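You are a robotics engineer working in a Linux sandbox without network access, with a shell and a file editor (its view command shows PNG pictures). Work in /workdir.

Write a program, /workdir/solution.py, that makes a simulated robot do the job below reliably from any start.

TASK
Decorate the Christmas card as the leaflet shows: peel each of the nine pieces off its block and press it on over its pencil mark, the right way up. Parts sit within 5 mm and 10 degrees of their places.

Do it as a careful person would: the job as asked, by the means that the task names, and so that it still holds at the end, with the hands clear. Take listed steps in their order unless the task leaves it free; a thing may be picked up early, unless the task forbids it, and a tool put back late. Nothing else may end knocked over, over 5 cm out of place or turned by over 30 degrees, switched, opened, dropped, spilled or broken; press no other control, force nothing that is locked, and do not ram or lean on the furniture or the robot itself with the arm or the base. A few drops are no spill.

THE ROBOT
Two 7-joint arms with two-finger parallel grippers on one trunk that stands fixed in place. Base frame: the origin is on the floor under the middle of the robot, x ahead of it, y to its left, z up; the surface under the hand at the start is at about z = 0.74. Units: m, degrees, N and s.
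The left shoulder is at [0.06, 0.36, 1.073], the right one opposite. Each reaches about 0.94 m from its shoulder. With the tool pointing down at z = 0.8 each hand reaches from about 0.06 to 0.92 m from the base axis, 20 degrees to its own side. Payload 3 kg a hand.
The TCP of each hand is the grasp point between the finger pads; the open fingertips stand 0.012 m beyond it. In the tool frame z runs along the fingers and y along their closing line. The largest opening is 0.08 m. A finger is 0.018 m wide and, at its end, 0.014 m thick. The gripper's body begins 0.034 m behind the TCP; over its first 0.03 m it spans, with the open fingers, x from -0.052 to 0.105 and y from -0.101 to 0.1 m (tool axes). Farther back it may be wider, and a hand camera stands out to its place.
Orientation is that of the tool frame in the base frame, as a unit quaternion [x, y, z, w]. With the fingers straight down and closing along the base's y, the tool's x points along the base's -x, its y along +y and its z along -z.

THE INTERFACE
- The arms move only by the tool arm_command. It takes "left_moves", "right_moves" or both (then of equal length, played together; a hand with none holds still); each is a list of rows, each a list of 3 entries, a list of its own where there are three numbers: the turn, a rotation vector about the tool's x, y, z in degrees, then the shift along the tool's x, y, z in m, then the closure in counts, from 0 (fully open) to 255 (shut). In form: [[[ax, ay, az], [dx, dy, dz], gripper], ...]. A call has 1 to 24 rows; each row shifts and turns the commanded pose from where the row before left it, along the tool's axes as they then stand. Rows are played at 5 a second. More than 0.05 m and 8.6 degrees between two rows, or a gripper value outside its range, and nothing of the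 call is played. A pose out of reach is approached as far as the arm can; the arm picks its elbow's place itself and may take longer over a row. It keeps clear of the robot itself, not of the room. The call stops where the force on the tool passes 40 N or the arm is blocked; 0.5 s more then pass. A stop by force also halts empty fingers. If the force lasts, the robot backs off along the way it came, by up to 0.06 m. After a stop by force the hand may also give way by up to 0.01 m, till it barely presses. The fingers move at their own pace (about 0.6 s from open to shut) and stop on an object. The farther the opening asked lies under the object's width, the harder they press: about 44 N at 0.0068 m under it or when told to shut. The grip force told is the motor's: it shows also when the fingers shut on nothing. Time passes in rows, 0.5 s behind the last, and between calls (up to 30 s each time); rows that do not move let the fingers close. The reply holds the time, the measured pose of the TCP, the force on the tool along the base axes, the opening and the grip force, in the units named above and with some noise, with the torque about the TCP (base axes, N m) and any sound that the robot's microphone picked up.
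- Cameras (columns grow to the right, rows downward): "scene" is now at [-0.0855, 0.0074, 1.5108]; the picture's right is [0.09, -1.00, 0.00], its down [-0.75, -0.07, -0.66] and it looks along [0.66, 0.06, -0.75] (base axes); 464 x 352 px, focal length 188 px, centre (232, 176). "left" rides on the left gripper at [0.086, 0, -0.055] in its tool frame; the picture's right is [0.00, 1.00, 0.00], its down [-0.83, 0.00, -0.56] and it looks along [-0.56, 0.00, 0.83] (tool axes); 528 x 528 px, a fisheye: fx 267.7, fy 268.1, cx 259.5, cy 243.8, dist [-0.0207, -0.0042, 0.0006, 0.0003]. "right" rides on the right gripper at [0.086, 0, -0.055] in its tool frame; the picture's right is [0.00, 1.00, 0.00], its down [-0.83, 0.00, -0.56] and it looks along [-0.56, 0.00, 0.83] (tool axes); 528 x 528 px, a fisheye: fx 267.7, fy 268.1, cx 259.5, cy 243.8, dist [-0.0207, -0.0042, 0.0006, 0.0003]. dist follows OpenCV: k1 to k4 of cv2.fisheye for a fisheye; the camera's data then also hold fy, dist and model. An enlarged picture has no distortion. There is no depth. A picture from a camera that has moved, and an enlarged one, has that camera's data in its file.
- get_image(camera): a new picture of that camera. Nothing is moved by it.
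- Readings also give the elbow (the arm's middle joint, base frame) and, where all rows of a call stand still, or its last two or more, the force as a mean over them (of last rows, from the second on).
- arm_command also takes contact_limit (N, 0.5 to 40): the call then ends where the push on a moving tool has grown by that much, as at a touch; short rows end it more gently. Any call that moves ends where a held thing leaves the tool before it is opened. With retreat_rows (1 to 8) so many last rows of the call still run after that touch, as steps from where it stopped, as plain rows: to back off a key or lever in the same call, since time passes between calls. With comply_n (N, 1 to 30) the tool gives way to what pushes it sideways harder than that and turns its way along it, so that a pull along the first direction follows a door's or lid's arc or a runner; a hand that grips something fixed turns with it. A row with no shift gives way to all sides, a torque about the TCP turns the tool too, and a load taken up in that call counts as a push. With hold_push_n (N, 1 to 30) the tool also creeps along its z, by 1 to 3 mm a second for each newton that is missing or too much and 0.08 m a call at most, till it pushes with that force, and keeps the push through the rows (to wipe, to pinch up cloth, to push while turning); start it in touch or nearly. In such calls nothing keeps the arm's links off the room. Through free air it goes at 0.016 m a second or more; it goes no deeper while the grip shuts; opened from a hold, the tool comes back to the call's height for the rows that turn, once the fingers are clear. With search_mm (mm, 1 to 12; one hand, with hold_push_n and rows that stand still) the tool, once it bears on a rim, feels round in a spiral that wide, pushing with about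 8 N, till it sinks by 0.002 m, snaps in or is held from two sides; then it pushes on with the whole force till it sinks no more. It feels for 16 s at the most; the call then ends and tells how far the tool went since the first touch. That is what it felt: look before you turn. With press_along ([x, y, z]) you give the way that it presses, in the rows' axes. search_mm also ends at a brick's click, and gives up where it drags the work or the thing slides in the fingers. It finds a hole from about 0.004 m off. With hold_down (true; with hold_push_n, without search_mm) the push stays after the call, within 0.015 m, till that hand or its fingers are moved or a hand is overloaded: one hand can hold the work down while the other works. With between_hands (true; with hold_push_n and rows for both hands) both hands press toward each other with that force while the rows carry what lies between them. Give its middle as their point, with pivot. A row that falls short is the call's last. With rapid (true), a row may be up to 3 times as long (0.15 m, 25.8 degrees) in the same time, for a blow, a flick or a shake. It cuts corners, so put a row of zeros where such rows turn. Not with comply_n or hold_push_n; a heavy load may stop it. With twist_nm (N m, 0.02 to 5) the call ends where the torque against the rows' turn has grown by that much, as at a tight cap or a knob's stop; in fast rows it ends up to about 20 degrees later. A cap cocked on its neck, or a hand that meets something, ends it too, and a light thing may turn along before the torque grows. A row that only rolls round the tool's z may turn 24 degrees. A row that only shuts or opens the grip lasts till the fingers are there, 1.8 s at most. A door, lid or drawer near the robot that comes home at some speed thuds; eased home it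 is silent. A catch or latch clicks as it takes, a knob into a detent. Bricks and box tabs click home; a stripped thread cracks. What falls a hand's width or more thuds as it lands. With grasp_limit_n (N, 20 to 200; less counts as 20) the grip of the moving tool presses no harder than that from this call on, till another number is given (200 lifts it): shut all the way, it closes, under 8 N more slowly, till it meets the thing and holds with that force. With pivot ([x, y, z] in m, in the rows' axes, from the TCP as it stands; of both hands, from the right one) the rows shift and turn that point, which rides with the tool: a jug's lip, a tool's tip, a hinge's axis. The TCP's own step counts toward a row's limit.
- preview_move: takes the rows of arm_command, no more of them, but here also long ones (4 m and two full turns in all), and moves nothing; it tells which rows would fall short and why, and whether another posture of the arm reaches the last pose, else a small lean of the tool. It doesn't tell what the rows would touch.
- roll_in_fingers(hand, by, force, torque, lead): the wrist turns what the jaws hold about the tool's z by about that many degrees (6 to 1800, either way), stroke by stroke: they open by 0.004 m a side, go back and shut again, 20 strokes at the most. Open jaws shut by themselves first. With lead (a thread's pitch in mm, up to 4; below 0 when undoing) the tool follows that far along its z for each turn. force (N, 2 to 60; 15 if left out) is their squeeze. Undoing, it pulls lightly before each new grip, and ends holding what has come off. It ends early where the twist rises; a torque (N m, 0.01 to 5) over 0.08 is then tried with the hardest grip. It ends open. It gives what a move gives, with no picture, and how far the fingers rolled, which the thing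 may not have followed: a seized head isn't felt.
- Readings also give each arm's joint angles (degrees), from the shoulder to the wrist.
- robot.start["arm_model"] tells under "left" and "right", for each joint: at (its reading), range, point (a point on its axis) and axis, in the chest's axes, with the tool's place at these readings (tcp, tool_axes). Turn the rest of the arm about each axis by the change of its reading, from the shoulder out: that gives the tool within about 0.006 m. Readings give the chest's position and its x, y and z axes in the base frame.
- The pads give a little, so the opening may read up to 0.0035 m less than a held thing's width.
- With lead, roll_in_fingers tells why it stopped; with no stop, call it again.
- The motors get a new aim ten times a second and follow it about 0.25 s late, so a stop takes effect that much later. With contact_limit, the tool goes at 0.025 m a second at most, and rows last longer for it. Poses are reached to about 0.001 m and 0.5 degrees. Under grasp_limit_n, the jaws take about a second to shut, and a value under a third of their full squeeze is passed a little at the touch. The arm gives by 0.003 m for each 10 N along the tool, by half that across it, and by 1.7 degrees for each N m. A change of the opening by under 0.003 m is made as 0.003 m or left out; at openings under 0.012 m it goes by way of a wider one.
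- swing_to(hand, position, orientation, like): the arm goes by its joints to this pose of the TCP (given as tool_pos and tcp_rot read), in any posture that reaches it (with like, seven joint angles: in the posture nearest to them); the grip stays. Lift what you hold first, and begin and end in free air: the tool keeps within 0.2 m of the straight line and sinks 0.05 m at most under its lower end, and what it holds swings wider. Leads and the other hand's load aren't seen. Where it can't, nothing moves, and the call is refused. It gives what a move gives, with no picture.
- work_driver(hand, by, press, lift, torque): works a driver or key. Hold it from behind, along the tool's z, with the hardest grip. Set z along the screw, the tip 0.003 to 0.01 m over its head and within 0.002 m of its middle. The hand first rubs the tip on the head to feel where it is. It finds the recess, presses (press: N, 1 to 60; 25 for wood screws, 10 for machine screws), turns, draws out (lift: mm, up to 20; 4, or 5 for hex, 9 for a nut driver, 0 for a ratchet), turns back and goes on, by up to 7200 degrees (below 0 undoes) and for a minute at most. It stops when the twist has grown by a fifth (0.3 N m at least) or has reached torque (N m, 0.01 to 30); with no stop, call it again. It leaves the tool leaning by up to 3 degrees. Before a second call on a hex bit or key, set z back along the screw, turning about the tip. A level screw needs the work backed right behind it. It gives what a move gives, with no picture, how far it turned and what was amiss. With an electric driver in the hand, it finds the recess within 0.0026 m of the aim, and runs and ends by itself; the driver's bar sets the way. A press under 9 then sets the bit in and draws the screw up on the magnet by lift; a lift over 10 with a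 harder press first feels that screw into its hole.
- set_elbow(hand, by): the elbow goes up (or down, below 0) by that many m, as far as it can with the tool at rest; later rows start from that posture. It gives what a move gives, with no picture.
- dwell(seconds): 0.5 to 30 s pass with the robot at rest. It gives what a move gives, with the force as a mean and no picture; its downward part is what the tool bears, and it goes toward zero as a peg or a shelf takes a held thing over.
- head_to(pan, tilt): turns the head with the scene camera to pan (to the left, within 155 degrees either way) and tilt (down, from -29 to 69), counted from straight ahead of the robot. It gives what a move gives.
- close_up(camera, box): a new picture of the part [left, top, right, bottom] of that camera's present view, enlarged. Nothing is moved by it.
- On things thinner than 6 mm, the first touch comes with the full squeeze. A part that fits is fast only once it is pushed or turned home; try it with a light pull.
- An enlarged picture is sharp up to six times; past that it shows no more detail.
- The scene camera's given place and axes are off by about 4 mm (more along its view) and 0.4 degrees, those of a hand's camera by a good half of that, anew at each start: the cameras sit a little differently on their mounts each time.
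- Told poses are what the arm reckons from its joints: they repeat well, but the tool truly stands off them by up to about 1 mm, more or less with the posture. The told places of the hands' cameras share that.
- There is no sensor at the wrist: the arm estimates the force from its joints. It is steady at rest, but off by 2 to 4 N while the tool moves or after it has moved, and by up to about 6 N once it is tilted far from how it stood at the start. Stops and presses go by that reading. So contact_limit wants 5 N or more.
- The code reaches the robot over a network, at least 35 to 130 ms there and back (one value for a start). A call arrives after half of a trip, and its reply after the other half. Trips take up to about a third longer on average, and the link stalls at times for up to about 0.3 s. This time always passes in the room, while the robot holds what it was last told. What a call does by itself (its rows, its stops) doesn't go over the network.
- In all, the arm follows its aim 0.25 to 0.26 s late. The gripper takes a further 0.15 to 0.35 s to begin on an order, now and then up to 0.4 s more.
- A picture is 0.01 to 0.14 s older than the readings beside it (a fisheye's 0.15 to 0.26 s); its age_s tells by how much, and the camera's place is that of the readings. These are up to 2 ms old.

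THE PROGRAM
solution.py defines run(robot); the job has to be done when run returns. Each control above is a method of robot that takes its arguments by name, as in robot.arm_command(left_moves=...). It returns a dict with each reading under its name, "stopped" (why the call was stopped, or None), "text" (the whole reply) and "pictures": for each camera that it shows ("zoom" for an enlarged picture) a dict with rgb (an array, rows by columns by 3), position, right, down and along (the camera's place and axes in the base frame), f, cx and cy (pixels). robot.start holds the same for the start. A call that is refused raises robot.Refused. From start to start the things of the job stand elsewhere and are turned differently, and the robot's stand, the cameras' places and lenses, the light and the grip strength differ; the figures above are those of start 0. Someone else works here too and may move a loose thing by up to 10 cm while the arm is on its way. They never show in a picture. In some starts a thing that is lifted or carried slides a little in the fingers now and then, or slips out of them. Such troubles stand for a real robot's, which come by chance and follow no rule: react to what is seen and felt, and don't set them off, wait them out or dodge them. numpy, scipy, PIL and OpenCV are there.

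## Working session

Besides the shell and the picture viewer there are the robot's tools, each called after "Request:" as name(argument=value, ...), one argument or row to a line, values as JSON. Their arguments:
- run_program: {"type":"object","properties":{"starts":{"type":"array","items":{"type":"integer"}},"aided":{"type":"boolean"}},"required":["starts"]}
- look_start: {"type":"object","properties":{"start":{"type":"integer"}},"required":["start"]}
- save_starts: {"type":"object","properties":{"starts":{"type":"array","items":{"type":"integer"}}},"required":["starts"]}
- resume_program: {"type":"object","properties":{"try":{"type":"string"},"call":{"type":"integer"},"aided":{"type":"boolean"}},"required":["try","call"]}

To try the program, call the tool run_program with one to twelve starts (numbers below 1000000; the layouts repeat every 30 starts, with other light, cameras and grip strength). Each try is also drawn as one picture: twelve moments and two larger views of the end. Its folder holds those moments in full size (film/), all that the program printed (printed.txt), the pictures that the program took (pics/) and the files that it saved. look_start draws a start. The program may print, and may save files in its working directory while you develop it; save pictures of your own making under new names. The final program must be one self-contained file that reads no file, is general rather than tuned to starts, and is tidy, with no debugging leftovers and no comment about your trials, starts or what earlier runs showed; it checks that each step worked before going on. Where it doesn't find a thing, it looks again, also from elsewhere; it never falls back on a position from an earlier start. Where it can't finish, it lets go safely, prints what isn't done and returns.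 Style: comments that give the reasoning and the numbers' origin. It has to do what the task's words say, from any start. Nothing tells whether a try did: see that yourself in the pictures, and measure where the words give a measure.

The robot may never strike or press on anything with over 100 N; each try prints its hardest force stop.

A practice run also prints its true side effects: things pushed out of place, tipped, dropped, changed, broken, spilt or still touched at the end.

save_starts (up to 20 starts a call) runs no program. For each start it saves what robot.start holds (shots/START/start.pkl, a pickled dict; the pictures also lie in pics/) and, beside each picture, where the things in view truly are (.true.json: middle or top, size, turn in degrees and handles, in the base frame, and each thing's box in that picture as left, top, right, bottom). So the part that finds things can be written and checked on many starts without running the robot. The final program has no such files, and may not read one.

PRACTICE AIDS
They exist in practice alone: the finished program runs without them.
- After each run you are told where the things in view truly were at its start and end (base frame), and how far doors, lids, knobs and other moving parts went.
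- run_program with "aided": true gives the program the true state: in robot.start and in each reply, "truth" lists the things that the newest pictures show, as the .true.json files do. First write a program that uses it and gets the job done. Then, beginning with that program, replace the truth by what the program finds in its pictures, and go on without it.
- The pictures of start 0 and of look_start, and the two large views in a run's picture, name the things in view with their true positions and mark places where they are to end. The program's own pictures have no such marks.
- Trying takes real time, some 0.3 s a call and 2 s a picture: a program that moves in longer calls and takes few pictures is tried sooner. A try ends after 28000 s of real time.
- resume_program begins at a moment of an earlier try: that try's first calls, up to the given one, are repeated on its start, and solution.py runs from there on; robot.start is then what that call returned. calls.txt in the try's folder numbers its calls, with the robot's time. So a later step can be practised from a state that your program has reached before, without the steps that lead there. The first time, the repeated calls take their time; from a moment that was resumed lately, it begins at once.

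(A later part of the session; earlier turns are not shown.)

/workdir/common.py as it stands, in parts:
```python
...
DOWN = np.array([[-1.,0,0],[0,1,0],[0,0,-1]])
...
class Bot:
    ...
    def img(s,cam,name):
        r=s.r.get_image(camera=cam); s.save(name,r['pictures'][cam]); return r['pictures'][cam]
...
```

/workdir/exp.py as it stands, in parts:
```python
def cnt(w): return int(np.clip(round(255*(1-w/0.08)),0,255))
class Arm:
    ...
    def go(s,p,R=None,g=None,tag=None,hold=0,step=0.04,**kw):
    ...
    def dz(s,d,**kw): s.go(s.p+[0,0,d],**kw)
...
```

```bash
cd /workdir; cat > body.py <<'E'
def run(robot):
    b=Bot(robot); a=Arm(b,'left')
    def tw():
        t=[t for t in b.last['truth'] if t['name']=='fir twig'][0]; return np.array(t['centre']+[t['yaw']])
    a.go([0.635,0.225,0.80],DOWN,cnt(0.04)); b.img('left','a')
    a.go([0.635,0.225,0.7705],step=0.01)
    a.go(a.p,g=255,hold=2,grasp_limit_n=20)
    a.dz(0.02,step=0.004)
    a.go([0.635,0.0,0.79]); b.img('left','a')
    a.go([0.635,0.0,0.779])
    a.dz(-0.01,step=0.001,contact_limit=5,tag='touch')
    a.dz(0.001)
    a.go(a.p,g=cnt(0.034),hold=1)
    a.dz(0.012,step=0.004)
    for push in [None,0.0,0.001,0.002,0.003,0.005,0.008]:
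        t=tw()
        if push is not None:
            a.go([t[0],t[1],0.783],g=255,hold=1)
            a.go([t[0],t[1],0.7769-push],step=0.001,hold=2); F=b.last['left_force'][2]
            a.go([t[0],t[1],0.785],step=0.004)
        else: F=0
        a.go([t[0]-0.002,t[1],0.785],g=cnt(0.034))
        a.go([t[0]-0.002,t[1],0.7748],step=0.004); t0=tw()
        a.go(a.p+[0,0.0075,0],step=0.001); t1=tw()
        a.go(a.p-[0,0.0075,0],step=0.002,hold=2); t2=tw()
        a.dz(0.011,step=0.004)
        print('push',push,F,t0,t1,t2)
E
cat common.py exp.py body.py > solution.py
```

```text
(no output)
```

Request:
run_program(
  starts=[0],
  aided=true,
)

```text
start 0: the program ran to its end; ended at 105 s after 65 calls; force stops 0; side effects: none; picture: runs/022_start0/film.png
truly, at the start (base frame, m): fir twig middle [0.64, 0.225, 0.761], turned -90.0 degrees; holly garland middle [0.515, -0.175, 0.761], turned -90.0 degrees; large pine cone middle [0.67, 0.155, 0.761], turned -110.0 degrees; small pine cone middle [0.58, 0.155, 0.761], turned -65.0 degrees; greeting strip middle [0.58, -0.175, 0.761], turned -84.0 degrees; wired ribbon bow middle [0.51, 0.19, 0.764], turned -100.0 degrees; red jewel middle [0.655, -0.175, 0.762], turned -90.0 degrees; gold jewel middle [0.655, -0.13, 0.762], turned -90.0 degrees; red jewel middle [0.655, -0.22, 0.762], turned -90.0 degrees; card blank middle [0.61, 0.01, 0.76], turned -90.0 degrees; teal project board middle [0.6, 0.01, 0.751], turned -90.0 degrees; leaflet middle [0.904, 0.024, 0.873], turned -78.0 degrees
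truly, at the end (base frame, m): fir twig middle [0.641, 0.007, 0.763], turned -91.0 degrees; holly garland middle [0.515, -0.175, 0.761], turned -90.0 degrees; large pine cone middle [0.67, 0.155, 0.761], turned -110.0 degrees; small pine cone middle [0.58, 0.155, 0.761], turned -65.0 degrees; greeting strip middle [0.58, -0.175, 0.761], turned -84.0 degrees; wired ribbon bow middle [0.51, 0.19, 0.764], turned -100.0 degrees; red jewel middle [0.655, -0.175, 0.762], turned -90.0 degrees; gold jewel middle [0.655, -0.13, 0.762], turned -90.0 degrees; red jewel middle [0.655, -0.22, 0.762], turned -90.0 degrees; card blank middle [0.61, 0.011, 0.76], turned -90.0 degrees; teal project board middle [0.6, 0.01, 0.751], turned -90.0 degrees; leaflet middle [0.904, 0.024, 0.873], turned -78.0 degrees
touch      t=12.6 [0.6349, -0.0, 0.7736] F [-1.3, -0.3, 0.9] T [-0.07, -0.17, 0.04] w 0.0268 16.3 j7 34.9 stopped in row 9 (left hand): the force on the too []
push None 0 [  0.64    0.      0.763 -90.   ] [ 6.41e-01  4.00e-03  7.63e-01 -9.20e+01] [ 6.41e-01  2.00e-03  7.63e-01 -9.10e+01]
push 0.0 2.6 [ 6.41e-01  2.00e-03  7.63e-01 -9.10e+01] [ 6.41e-01  5.00e-03  7.63e-01 -9.30e+01] [ 6.41e-01  4.00e-03  7.63e-01 -9.20e+01]
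push 0.001 3.0 [ 6.41e-01  4.00e-03  7.63e-01 -9.20e+01] [ 6.41e-01  7.00e-03  7.63e-01 -9.30e+01] [ 6.41e-01  6.00e-03  7.63e-01 -9.20e+01]
push 0.002 6.2 [ 6.41e-01  6.00e-03  7.63e-01 -9.20e+01] [ 6.41e-01  8.00e-03  7.63e-01 -9.30e+01] [ 6.41e-01  7.00e-03  7.63e-01 -9.20e+01]
push 0.003 8.0 [ 6.41e-01  7.00e-03  7.63e-01 -9.20e+01] [ 6.41e-01  9.00e-03  7.63e-01 -9.30e+01] [ 6.41e-01  8.00e-03  7.63e-01 -9.20e+01]
push 0.005 9.4 [ 6.41e-01  7.00e-03  7.63e-01 -9.20e+01] [ 6.41e-01  7.00e-03  7.63e-01 -9.20e+01] [ 6.41e-01  7.00e-03  7.63e-01 -9.20e+01]
push 0.008 14.9 [ 6.41e-01  7.00e-03  7.63e-01 -9.20e+01] [ 6.41e-01  8.00e-03  7.63e-01 -9.20e+01] [ 6.41e-01  7.00e-03  7.63e-01 -9.10e+01]
```

```bash
cd /workdir; cat > body.py <<'E'
def run(robot):
    b=Bot(robot); a=Arm(b,'left')
    def tw(n='fir twig'):
        t=[t for t in b.last['truth'] if t['name']==n][0]; return t['centre']+[t['yaw']]
    z=robot.start['pictures']['left']['position'][2]
    seq=[None,0.002,0.006] if z<1.1 else ([0.005,0.008,0.011] if z<1.12 else [0.011,0.011])
    a.go([0.635,0.225,0.80],DOWN,cnt(0.04)); b.img('left','a')
    a.go([0.635,0.225,0.7705],step=0.01)
    a.go(a.p,g=255,hold=2,grasp_limit_n=20)
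    a.dz(0.02,step=0.004)
    a.go([0.635,0.0,0.79]); b.img('left','a')
    a.go([0.635,0.0,0.7745],step=0.003,hold=1)
    a.go(a.p,g=cnt(0.034),hold=1)
    a.dz(0.012,step=0.004)
    for push in seq:
        t=tw()
        if push is not None:
            a.go([t[0],t[1],0.783],g=255,hold=1)
            a.go([t[0],t[1],0.7769-push],step=0.001,hold=5); F=b.last['left_force'][2]
            a.go([t[0],t[1],0.785],step=0.004)
        else: F=0
        a.go([t[0]-0.002,t[1],0.785],g=cnt(0.034))
        a.go([t[0]-0.002,t[1],0.7745],step=0.004); t0=tw()
        print('push',push,F,t0,b.last['left_tool_pos'],b.last['left_force'][1])
        for i in range(3):
            a.go(a.p+[0,0.003,0],step=0.001,hold=2); print('    ',round(a.p[1],4),b.last['left_tool_pos'][1:],b.last['left_force'][1],b.last['left_grip_width'],tw()[1::2],tw('card blank')[1])
        a.go(a.p-[0,0.009,0],step=0.002,hold=2); print('     back',tw()[1::2])
        a.dz(0.011,step=0.004)
E
cat common.py exp.py body.py > solution.py
```

```text
(no output)
```

Request:
run_program(
  starts=[0,30,60],
  aided=true,
)

```text
start 0: the program ran to its end; ended at 59 s after 37 calls; force stops 0; side effects: none; picture: runs/023_start0/film.png
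truly, at the start (base frame, m): fir twig middle [0.64, 0.225, 0.761], turned -90.0 degrees; holly garland middle [0.515, -0.175, 0.761], turned -90.0 degrees; large pine cone middle [0.67, 0.155, 0.761], turned -110.0 degrees; small pine cone middle [0.58, 0.155, 0.761], turned -65.0 degrees; greeting strip middle [0.58, -0.175, 0.761], turned -84.0 degrees; wired ribbon bow middle [0.51, 0.19, 0.764], turned -100.0 degrees; red jewel middle [0.655, -0.175, 0.762], turned -90.0 degrees; gold jewel middle [0.655, -0.13, 0.762], turned -90.0 degrees; red jewel middle [0.655, -0.22, 0.762], turned -90.0 degrees; card blank middle [0.61, 0.01, 0.76], turned -90.0 degrees; teal project board middle [0.6, 0.01, 0.751], turned -90.0 degrees; leaflet middle [0.904, 0.024, 0.873], turned -78.0 degrees
truly, at the end (base frame, m): fir twig middle [0.642, 0.01, 0.763], turned -91.0 degrees; holly garland middle [0.515, -0.175, 0.761], turned -90.0 degrees; large pine cone middle [0.67, 0.155, 0.761], turned -110.0 degrees; small pine cone middle [0.58, 0.155, 0.761], turned -65.0 degrees; greeting strip middle [0.58, -0.175, 0.761], turned -84.0 degrees; wired ribbon bow middle [0.51, 0.19, 0.764], turned -100.0 degrees; red jewel middle [0.655, -0.175, 0.762], turned -90.0 degrees; gold jewel middle [0.655, -0.13, 0.762], turned -90.0 degrees; red jewel middle [0.655, -0.22, 0.762], turned -90.0 degrees; card blank middle [0.61, 0.011, 0.76], turned -90.0 degrees; teal project board middle [0.6, 0.01, 0.751], turned -90.0 degrees; leaflet middle [0.904, 0.024, 0.873], turned -78.0 degrees
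push None 0 [0.64, 0.0, 0.763, -90.0] [0.638, 0.0002, 0.7742] 0.0
     0.003 [0.0026, 0.7745] -1.6 0.0338 [0.0, -90.0] 0.01
     0.006 [0.0061, 0.7742] -2.5 0.0338 [0.003, -92.0] 0.01
     0.009 [0.0092, 0.7742] -2.3 0.0338 [0.006, -93.0] 0.01
     back [0.003, -92.0]
push 0.002 5.8 [0.641, 0.003, 0.763, -92.0] [0.6392, 0.0031, 0.7748] -1.0
     0.006 [0.0062, 0.774] -0.2 0.0341 [0.003, -92.0] 0.01
     0.009 [0.0094, 0.7741] -0.8 0.0341 [0.006, -93.0] 0.011
     0.012 [0.0126, 0.7744] -1.6 0.0341 [0.009, -93.0] 0.011
     back [0.007, -91.0]
push 0.006 11.6 [0.641, 0.006, 0.763, -91.0] [0.6391, 0.007, 0.7748] 0.5
     0.01 [0.01, 0.7749] -1.0 0.0341 [0.006, -91.0] 0.011
     0.013 [0.0136, 0.7751] -0.4 0.0341 [0.01, -93.0] 0.011
     0.016 [0.0166, 0.7747] 0.1 0.0341 [0.013, -93.0] 0.011
     back [0.01, -91.0]

start 30: the program ran to its end; ended at 67 s after 40 calls; force stops 0; side effects: none; picture: runs/023_start30/film.png
truly, at the start (base frame, m): fir twig middle [0.64, 0.225, 0.761], turned -90.0 degrees; holly garland middle [0.515, -0.175, 0.761], turned -90.0 degrees; large pine cone middle [0.67, 0.155, 0.761], turned -110.0 degrees; small pine cone middle [0.58, 0.155, 0.761], turned -65.0 degrees; greeting strip middle [0.58, -0.175, 0.761], turned -84.0 degrees; wired ribbon bow middle [0.51, 0.19, 0.764], turned -100.0 degrees; red jewel middle [0.655, -0.175, 0.762], turned -90.0 degrees; gold jewel middle [0.655, -0.13, 0.762], turned -90.0 degrees; red jewel middle [0.655, -0.22, 0.762], turned -90.0 degrees; card blank middle [0.61, 0.01, 0.76], turned -90.0 degrees; teal project board middle [0.6, 0.01, 0.751], turned -90.0 degrees; leaflet middle [0.904, 0.024, 0.873], turned -78.0 degrees
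truly, at the end (base frame, m): fir twig middle [0.642, 0.013, 0.763], turned -91.0 degrees; holly garland middle [0.515, -0.175, 0.761], turned -90.0 degrees; large pine cone middle [0.67, 0.155, 0.761], turned -110.0 degrees; small pine cone middle [0.58, 0.155, 0.761], turned -65.0 degrees; greeting strip middle [0.58, -0.175, 0.761], turned -84.0 degrees; wired ribbon bow middle [0.51, 0.19, 0.764], turned -100.0 degrees; red jewel middle [0.655, -0.175, 0.762], turned -90.0 degrees; gold jewel middle [0.655, -0.13, 0.762], turned -90.0 degrees; red jewel middle [0.655, -0.22, 0.762], turned -90.0 degrees; card blank middle [0.61, 0.011, 0.76], turned -90.0 degrees; teal project board middle [0.6, 0.01, 0.751], turned -90.0 degrees; leaflet middle [0.904, 0.024, 0.873], turned -78.0 degrees
push 0.005 6.2 [0.641, 0.001, 0.763, -90.0] [0.6391, 0.0014, 0.7745] 0.1
     0.004 [0.0045, 0.7745] -0.9 0.034 [0.002, -90.0] 0.011
     0.007 [0.0069, 0.7746] -0.7 0.034 [0.004, -92.0] 0.011
     0.01 [0.0101, 0.7749] -1.7 0.034 [0.007, -93.0] 0.011
     back [0.005, -91.0]
push 0.008 15.2 [0.641, 0.005, 0.763, -91.0] [0.639, 0.0051, 0.7751] -1.2
     0.008 [0.0076, 0.7751] -1.8 0.0342 [0.005, -91.0] 0.011
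     0.011 [0.0112, 0.7751] -1.0 0.034 [0.008, -93.0] 0.011
     0.014 [0.0143, 0.7757] -0.7 0.034 [0.012, -93.0] 0.011
     back [0.009, -91.0]
push 0.011 20.6 [0.642, 0.009, 0.763, -91.0] [0.6397, 0.0095, 0.7743] 0.6
     0.012 [0.0119, 0.7745] -1.2 0.0343 [0.009, -91.0] 0.011
     0.015 [0.0152, 0.7743] -0.3 0.034 [0.012, -93.0] 0.011
     0.018 [0.0181, 0.7742] -0.8 0.034 [0.015, -93.0] 0.011
     back [0.013, -92.0]

start 60: the program ran to its end; ended at 51 s after 30 calls; force stops 0; side effects: none; picture: runs/023_start60/film.png
truly, at the start (base frame, m): fir twig middle [0.64, 0.225, 0.761], turned -90.0 degrees; holly garland middle [0.515, -0.175, 0.761], turned -90.0 degrees; large pine cone middle [0.67, 0.155, 0.761], turned -110.0 degrees; small pine cone middle [0.58, 0.155, 0.761], turned -65.0 degrees; greeting strip middle [0.58, -0.175, 0.761], turned -84.0 degrees; wired ribbon bow middle [0.51, 0.19, 0.764], turned -100.0 degrees; red jewel middle [0.655, -0.175, 0.762], turned -90.0 degrees; gold jewel middle [0.655, -0.13, 0.762], turned -90.0 degrees; red jewel middle [0.655, -0.22, 0.762], turned -90.0 degrees; card blank middle [0.61, 0.01, 0.76], turned -90.0 degrees; teal project board middle [0.6, 0.01, 0.751], turned -90.0 degrees
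truly, at the end (base frame, m): fir twig middle [0.642, 0.006, 0.763], turned -92.0 degrees; holly garland middle [0.515, -0.175, 0.761], turned -90.0 degrees; large pine cone middle [0.67, 0.155, 0.761], turned -110.0 degrees; small pine cone middle [0.58, 0.155, 0.761], turned -65.0 degrees; greeting strip middle [0.58, -0.175, 0.761], turned -84.0 degrees; wired ribbon bow middle [0.51, 0.19, 0.764], turned -100.0 degrees; red jewel middle [0.655, -0.175, 0.762], turned -90.0 degrees; gold jewel middle [0.655, -0.13, 0.762], turned -90.0 degrees; red jewel middle [0.655, -0.22, 0.762], turned -90.0 degrees; card blank middle [0.61, 0.009, 0.76], turned -90.0 degrees; teal project board middle [0.6, 0.01, 0.751], turned -90.0 degrees; leaflet middle [0.904, 0.024, 0.873], turned -78.0 degrees
push 0.011 21.6 [0.641, 0.0, 0.763, -90.0] [0.6384, -0.0005, 0.7734] -1.1
     0.003 [0.003, 0.7732] -2.0 0.034 [0.0, -90.0] 0.01
     0.006 [0.0055, 0.7733] -1.4 0.034 [0.002, -92.0] 0.01
     0.009 [0.0091, 0.7733] -2.1 0.034 [0.005, -93.0] 0.01
     back [0.003, -91.0]
push 0.011 25.7 [0.641, 0.003, 0.763, -91.0] [0.6393, 0.0028, 0.7734] -1.4
     0.006 [0.0052, 0.7735] -3.5 0.034 [0.003, -91.0] 0.01
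     0.009 [0.0078, 0.7734] -3.8 0.034 [0.004, -92.0] 0.01
     0.012 [0.0115, 0.7734] -3.7 0.0342 [0.008, -93.0] 0.01
     back [0.007, -93.0]
```

```bash
cd /workdir; ls; cat common.py; echo ------; cat exp.py; echo ------; cat body_aided1.py
```

```text
body.py
body_aided1.py
common.py
exp.py
pics
runs
shots
solution.py
start0
tab.py
v
import numpy as np, cv2, pickle
from scipy.spatial.transform import Rotation as Rot
DOWN = np.array([[-1.,0,0],[0,1,0],[0,0,-1]])
def Rz(a): return Rot.from_euler('z',a,degrees=True).as_matrix()
def Ry(a): return Rot.from_euler('y',a,degrees=True).as_matrix()
def Rx(a): return Rot.from_euler('x',a,degrees=True).as_matrix()
class Bot:
    def __init__(s,robot):
        s.r=robot; s.last=robot.start; s.g={'left':0,'right':0}; s.n=0
    def pose(s,h):
        return np.array(s.last[h+'_tool_pos']), Rot.from_quat(s.last[h+'_tcp_rot']).as_matrix()
    def rows(s,h,p,R,g=None,step=0.045,ang=8,nmin=1,start=None):
        p0,R0=start or s.pose(h)
        g=s.g[h] if g is None else g
        rv=Rot.from_matrix(R0.T@R).as_rotvec(degrees=True)
        n=int(max(nmin,np.ceil(np.linalg.norm(p-p0)/step),np.ceil(np.linalg.norm(rv)/ang)))
        out=[];Rc=R0
        for i in range(n):
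            out.append([list(map(float,rv/n)),list(map(float,Rc.T@(p-p0)/n)),int(g)])
            Rc=Rc@Rot.from_rotvec(rv/n,degrees=True).as_matrix()
        return out
    def go(s,h,p,R,g=None,step=0.045,ang=8,nmin=1,**kw):
        p=np.array(p,float)
        rows=s.rows(h,p,R,g,step,ang,nmin)
        if g is not None: s.g[h]=g
        for i in range(0,len(rows),24):
            s.last=s.r.arm_command(**{h+'_moves':rows[i:i+24]},**kw)
            if s.last['stopped']: break
        pp,RR=s.pose(h)
        print(h,'go',np.round(p,4),'->',pp,'rot err',np.round(Rot.from_matrix(R.T@RR).as_rotvec(degrees=True),2),'F',s.last[h+'_force'],'w',s.last[h+'_grip_width'],s.last[h+'_finger_force'],s.last['stopped'],list(s.last.get('pictures',{})))
        return s.last
    def save(s,name,pic):
        pickle.dump(pic,open(name+'.pkl','wb'))
        cv2.imwrite(name+'.png',pic['rgb'][...,::-1])
    def img(s,cam,name):
        r=s.r.get_image(camera=cam); s.save(name,r['pictures'][cam]); return r['pictures'][cam]
    def zoom(s,cam,box,name):
        r=s.r.close_up(camera=cam,box=[int(b) for b in box]); s.save(name,r['pictures']['zoom']); return r['pictures']['zoom']
def project(pic,P):
    P=np.asarray(P,float); d=P-pic['position']
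    x=d@pic['right'];y=d@pic['down'];z=d@pic['along']
    if pic.get('model')=='fisheye':
        r=np.hypot(x,y)+1e-12; th=np.arctan2(r,z); k=pic['dist']
        td=th*(1+k[0]*th**2+k[1]*th**4+k[2]*th**6+k[3]*th**8)
        return np.stack([pic['cx']+pic['f']*td*x/r,pic['cy']+pic['fy']*td*y/r],-1)
    return np.stack([pic['cx']+pic['f']*x/z,pic['cy']+pic.get('fy',pic['f'])*y/z],-1)
def zoom_at(b,cam,pic,P,half,name):
    u,v=project(pic,P)
    return b.zoom(cam,[max(0,u-half),max(0,v-half),min(528,u+half),min(528,v+half)],name)
def ortho(pic,c,z,hx,hy,res,yaw=0):
    """top view: up = +x, left = +y"""
    nr=int(round(2*hx/res)); nc=int(round(2*hy/res))
    X=hx-(np.arange(nr)+.5)*res; Y=hy-(np.arange(nc)+.5)*res
    X,Y=np.meshgrid(X,Y,indexing='ij')
    P=np.stack([X,Y,np.zeros_like(X)],-1)@Rz(yaw).T+[c[0],c[1],z]
    uv=project(pic,P).astype(np.float32)
    return cv2.remap(pic['rgb'],uv[...,0],uv[...,1],cv2.INTER_CUBIC)
------
def cnt(w): return int(np.clip(round(255*(1-w/0.08)),0,255))
class Arm:
    def __init__(s,b,h):
        s.b=b;s.h=h;s.p,s.R=b.pose(h);s.g=0
    def show(s,tag):
        r=s.b.last;h=s.h
        print(f"{tag:10s} t={r['clock']:.1f}",r[h+'_tool_pos'],'F',r[h+'_force'],'T',r[h+'_ft_torque'],'w',r[h+'_grip_width'],r[h+'_finger_force'],'j7',r[h+'_joint angles'][6],(r['stopped'] or '')[:50],[l for l in r['text'].split('\n') if not l.startswith(('clock','left','right','chest','head','stopped'))])
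    def go(s,p,R=None,g=None,tag=None,hold=0,step=0.04,**kw):
        p=np.array(p,float); R=s.R if R is None else R
        s.g=s.g if g is None else g
        rows=s.b.rows(s.h,p,R,s.g,step,8,1,(s.p,s.R))+[[[0,0,0],[0,0,0],s.g]]*hold
        s.p,s.R=p,R
        for i in range(0,len(rows),24):
            s.b.last=s.b.r.arm_command(**{s.h+'_moves':rows[i:i+24]},**kw)
            if s.b.last['stopped']:
                s.p=np.array([p[0],p[1],s.b.pose(s.h)[0][2]]); break
        if tag: s.show(tag)
    def dz(s,d,**kw): s.go(s.p+[0,0,d],**kw)
    def truth(s,names,tag):
        r=s.b.r.get_image(camera=s.h); s.b.save(tag,r['pictures'][s.h])
        print('   truth',[(t['name'],t['centre'],t['yaw'],t['tilt'],t['foot_top_z']) for t in r['truth'] if t['name'] in names])
        return r['pictures'][s.h]
------
# name, hand, mark, hand yaw relative to the piece, width, grip offset (up,left), tip above the bottom
PCS=[('fir twig','left',(30,40),0,26.5,(-5,0),0.8),
('holly garland','right',(-68,0),90,24,(0,0),0.8),
('large pine cone','left',(8,-4),-90,54,(0,0),0.8),
('small pine cone','left',(61,-2),0,27,(0,0),0.8),
('greeting strip','right',(-37,-24),0,62,(0,0),0.8),
('wired ribbon bow','left',(-38,36),0,40,(0,0),5),
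('red jewel','right',(62,-42),90,12,(0,0),0.6),
('gold jewel','right',(30,-45),90,12,(0,0),0.6),
('red jewel','right',(-4,-43),90,12,(0,0),0.6)]
def run(robot):
    b=Bot(robot); A={h:Arm(b,h) for h in ('left','right')}
    T={}
    def upd(tr):
        for n in set(t['name'] for t in tr): T[n]=[t for t in tr if t['name']==n]
    def look(a,tag):
        r=robot.get_image(camera=a.h); upd(r['truth']); b.save(tag,r['pictures'][a.h])
    upd(robot.start['truth'])
    def card(): return np.array(T['card blank'][0]['centre'])
    def park(a):
        s=1 if a.h=='left' else -1
        a.go([a.p[0],a.p[1],max(a.p[2],0.85)])
        a.go([card()[0]-0.05,card()[1]+s*0.33,0.92],DOWN)
    for a in A.values(): park(a)
    look(A['left'],'l');look(A['right'],'r')
    prev=None
    for k,(n,h,m,dy,w,off,tip) in enumerate(PCS):
        a=A[h]
        if prev and prev is not a: park(prev)
        prev=a
        def cur(c=None):
            if c is not None: return min(T[n],key=lambda t:np.linalg.norm(np.array(t['centre'][:2])-c[:2]))
            return max(T[n],key=lambda t:np.linalg.norm(np.array(t['centre'][:2])-card()[:2]))
        for it in range(2):
            t=cur(); yaw=t['yaw']+90; R=Rz(yaw+dy)@DOWN
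            P=np.array(t['centre'])+Rz(yaw)@np.array([off[0],off[1],0])/1000
            a.go([a.p[0],a.p[1],max(a.p[2],0.81)])
            a.go([P[0],P[1],0.81],R,cnt(w/1000+0.014))
            if it==0: look(a,f'{k}_above')
            if np.allclose(cur()['centre'],t['centre'],atol=0.0015): break
        print('==',n,t['centre'],t['yaw'])
        a.go([P[0],P[1],0.768],step=0.015)
        a.dz(-0.012,step=0.002,contact_limit=6,tag='board')
        zb=b.pose(h)[0][2]
        a.go([P[0],P[1],zb+0.009+tip/1000],hold=1,tag='at')
        a.go(a.p,g=255,hold=2,grasp_limit_n=20,tag='grip')
        a.dz(0.018,step=0.004,tag='up')
        look(a,f'{k}_up'); t=cur(a.p); print('   ',t['centre'],t['yaw'],t['tilt'],t['foot_top_z'])
        Q=card()+np.array([m[0]+off[0],m[1]+off[1],0])/1000
        a.go([Q[0],Q[1],a.p[2]],Rz(dy)@DOWN,step=0.025)
        a.go([Q[0],Q[1],zb+0.011+tip/1000+0.007],hold=1,tag='hover')
        look(a,f'{k}_hover'); t=cur(a.p); print('   ',t['centre'],t['yaw'],t['tilt'],t['foot_top_z'])
        a.dz(-0.012,step=0.0015,contact_limit=6,tag='touch')
        wid=b.last[h+'_grip_width']
        a.dz(-0.005,hold=6,tag='push')
        a.dz(0.0055,hold=1)
        a.go(a.p,g=cnt(wid+0.004),hold=2,tag='open')
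        a.dz(0.04,step=0.008)
        look(a,f'{k}_after'); t=cur(a.p); print('    RESULT',n,np.round((np.array(t['centre'])-card())*1000-[m[0],m[1],0]),t['yaw'],t['tilt'],t['foot_top_z'],card())
    park(prev)
```

```bash
cd /workdir; ls runs; ls runs/010_start0; ls shots/0 shots/0/pics; cat shots/0/pics/*scene*.true.json | head -c 5000
```

```text
002_start1
004_start0
005_start0
006_start0
007_start0
008_start0
009_start0
010_start0
011_start0
012_start0
013_start0
015_start0
015_start30
015_start60
016_start0
016_start30
016_start60
017_start0
018_start0
019_start0
019_start30
020_start0
021_start0
022_start0
023_start0
023_start30
023_start60
0_above.pkl
0_above.png
0_after.pkl
0_after.png
0_hover.pkl
0_hover.png
0_up.pkl
0_up.png
1_above.pkl
1_above.png
1_after.pkl
1_after.png
1_hover.pkl
1_hover.png
1_up.pkl
1_up.png
2_above.pkl
2_above.png
2_after.pkl
2_after.png
2_hover.pkl
2_hover.png
2_up.pkl
2_up.png
3_above.pkl
3_above.png
3_after.pkl
3_after.png
3_hover.pkl
3_hover.png
3_up.pkl
3_up.png
4_above.pkl
4_above.png
4_after.pkl
4_after.png
4_hover.pkl
4_hover.png
4_up.pkl
4_up.png
5_above.pkl
5_above.png
5_after.pkl
5_after.png
5_hover.pkl
5_hover.png
5_up.pkl
5_up.png
6_above.pkl
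6_above.png
6_after.pkl
6_after.png
6_hover.pkl
6_hover.png
6_up.pkl
6_up.png
7_above.pkl
7_above.png
7_after.pkl
7_after.png
7_hover.pkl
7_hover.png
7_up.pkl
7_up.png
8_above.pkl
8_above.png
8_after.pkl
8_after.png
8_hover.pkl
8_hover.png
8_up.pkl
8_up.png
calls.txt
film
film.png
l.pkl
l.png
pics
printed.txt
r.pkl
r.png
solution.py
shots/0:
pics
start.pkl

shots/0/pics:
000_left.json
000_left.png
000_left.true.json
000_right.json
000_right.png
000_right.true.json
000_scene.json
000_scene.png
000_scene.true.json
{"time_s": 0.0, "things": [{"name": "fir twig", "centre": [0.64, 0.225, 0.761], "size": [0.029, 0.097, 0.004], "yaw": -90.0, "tilt": 0, "foot_top_z": [0.759, 0.763], "box": [202, 160, 209, 173]}, {"name": "holly garland", "centre": [0.515, -0.175, 0.761], "size": [0.096, 0.024, 0.004], "yaw": -90.0, "tilt": 0, "foot_top_z": [0.759, 0.763], "box": [270, 187, 290, 192]}, {"name": "large pine cone", "centre": [0.67, 0.155, 0.761], "size": [0.04, 0.054, 0.004], "yaw": -110.0, "tilt": 0, "foot_top_z": [0.759, 0.763], "box": [215, 160, 223, 167]}, {"name": "small pine cone", "centre": [0.58, 0.155, 0.761], "size": [0.027, 0.035, 0.004], "yaw": -65.0, "tilt": 0, "foot_top_z": [0.759, 0.763]}, {"name": "greeting strip", "centre": [0.58, -0.175, 0.761], "size": [0.062, 0.016, 0.004], "yaw": -84.0, "tilt": 0, "foot_top_z": [0.759, 0.763], "box": [273, 178, 285, 181]}, {"name": "wired ribbon bow", "centre": [0.51, 0.19, 0.764], "size": [0.04, 0.028, 0.01], "yaw": -100.0, "tilt": 0, "foot_top_z": [0.759, 0.769]}, {"name": "red jewel", "centre": [0.655, -0.175, 0.762], "size": [0.012, 0.012, 0.006], "yaw": -90.0, "tilt": 0, "foot_top_z": [0.759, 0.765]}, {"name": "gold jewel", "centre": [0.655, -0.13, 0.762], "size": [0.012, 0.012, 0.006], "yaw": -90.0, "tilt": 0, "foot_top_z":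 [0.759, 0.765]}, {"name": "red jewel", "centre": [0.655, -0.22, 0.762], "size": [0.012, 0.012, 0.006], "yaw": -90.0, "tilt": 0, "foot_top_z": [0.759, 0.765]}, {"name": "card blank", "centre": [0.61, 0.01, 0.76], "size": [0.127, 0.178, 0.002], "yaw": -90.0, "tilt": 0, "foot_top_z": [0.759, 0.761], "box": [231, 161, 256, 187]}, {"name": "teal project board", "centre": [0.6, 0.01, 0.751], "size": [0.54, 0.28, 0.022], "yaw": -90.0, "tilt": 0, "foot_top_z": [0.74, 0.762], "box": [189, 156, 298, 202]}, {"name": "leaflet", "centre": [0.904, 0.024, 0.873], "size": [0.42, 0.193, 0.265], "yaw": -78.0, "tilt": 0, "foot_top_z": [0.74, 1.005], "box": [207, 96, 281, 154]}]}
```

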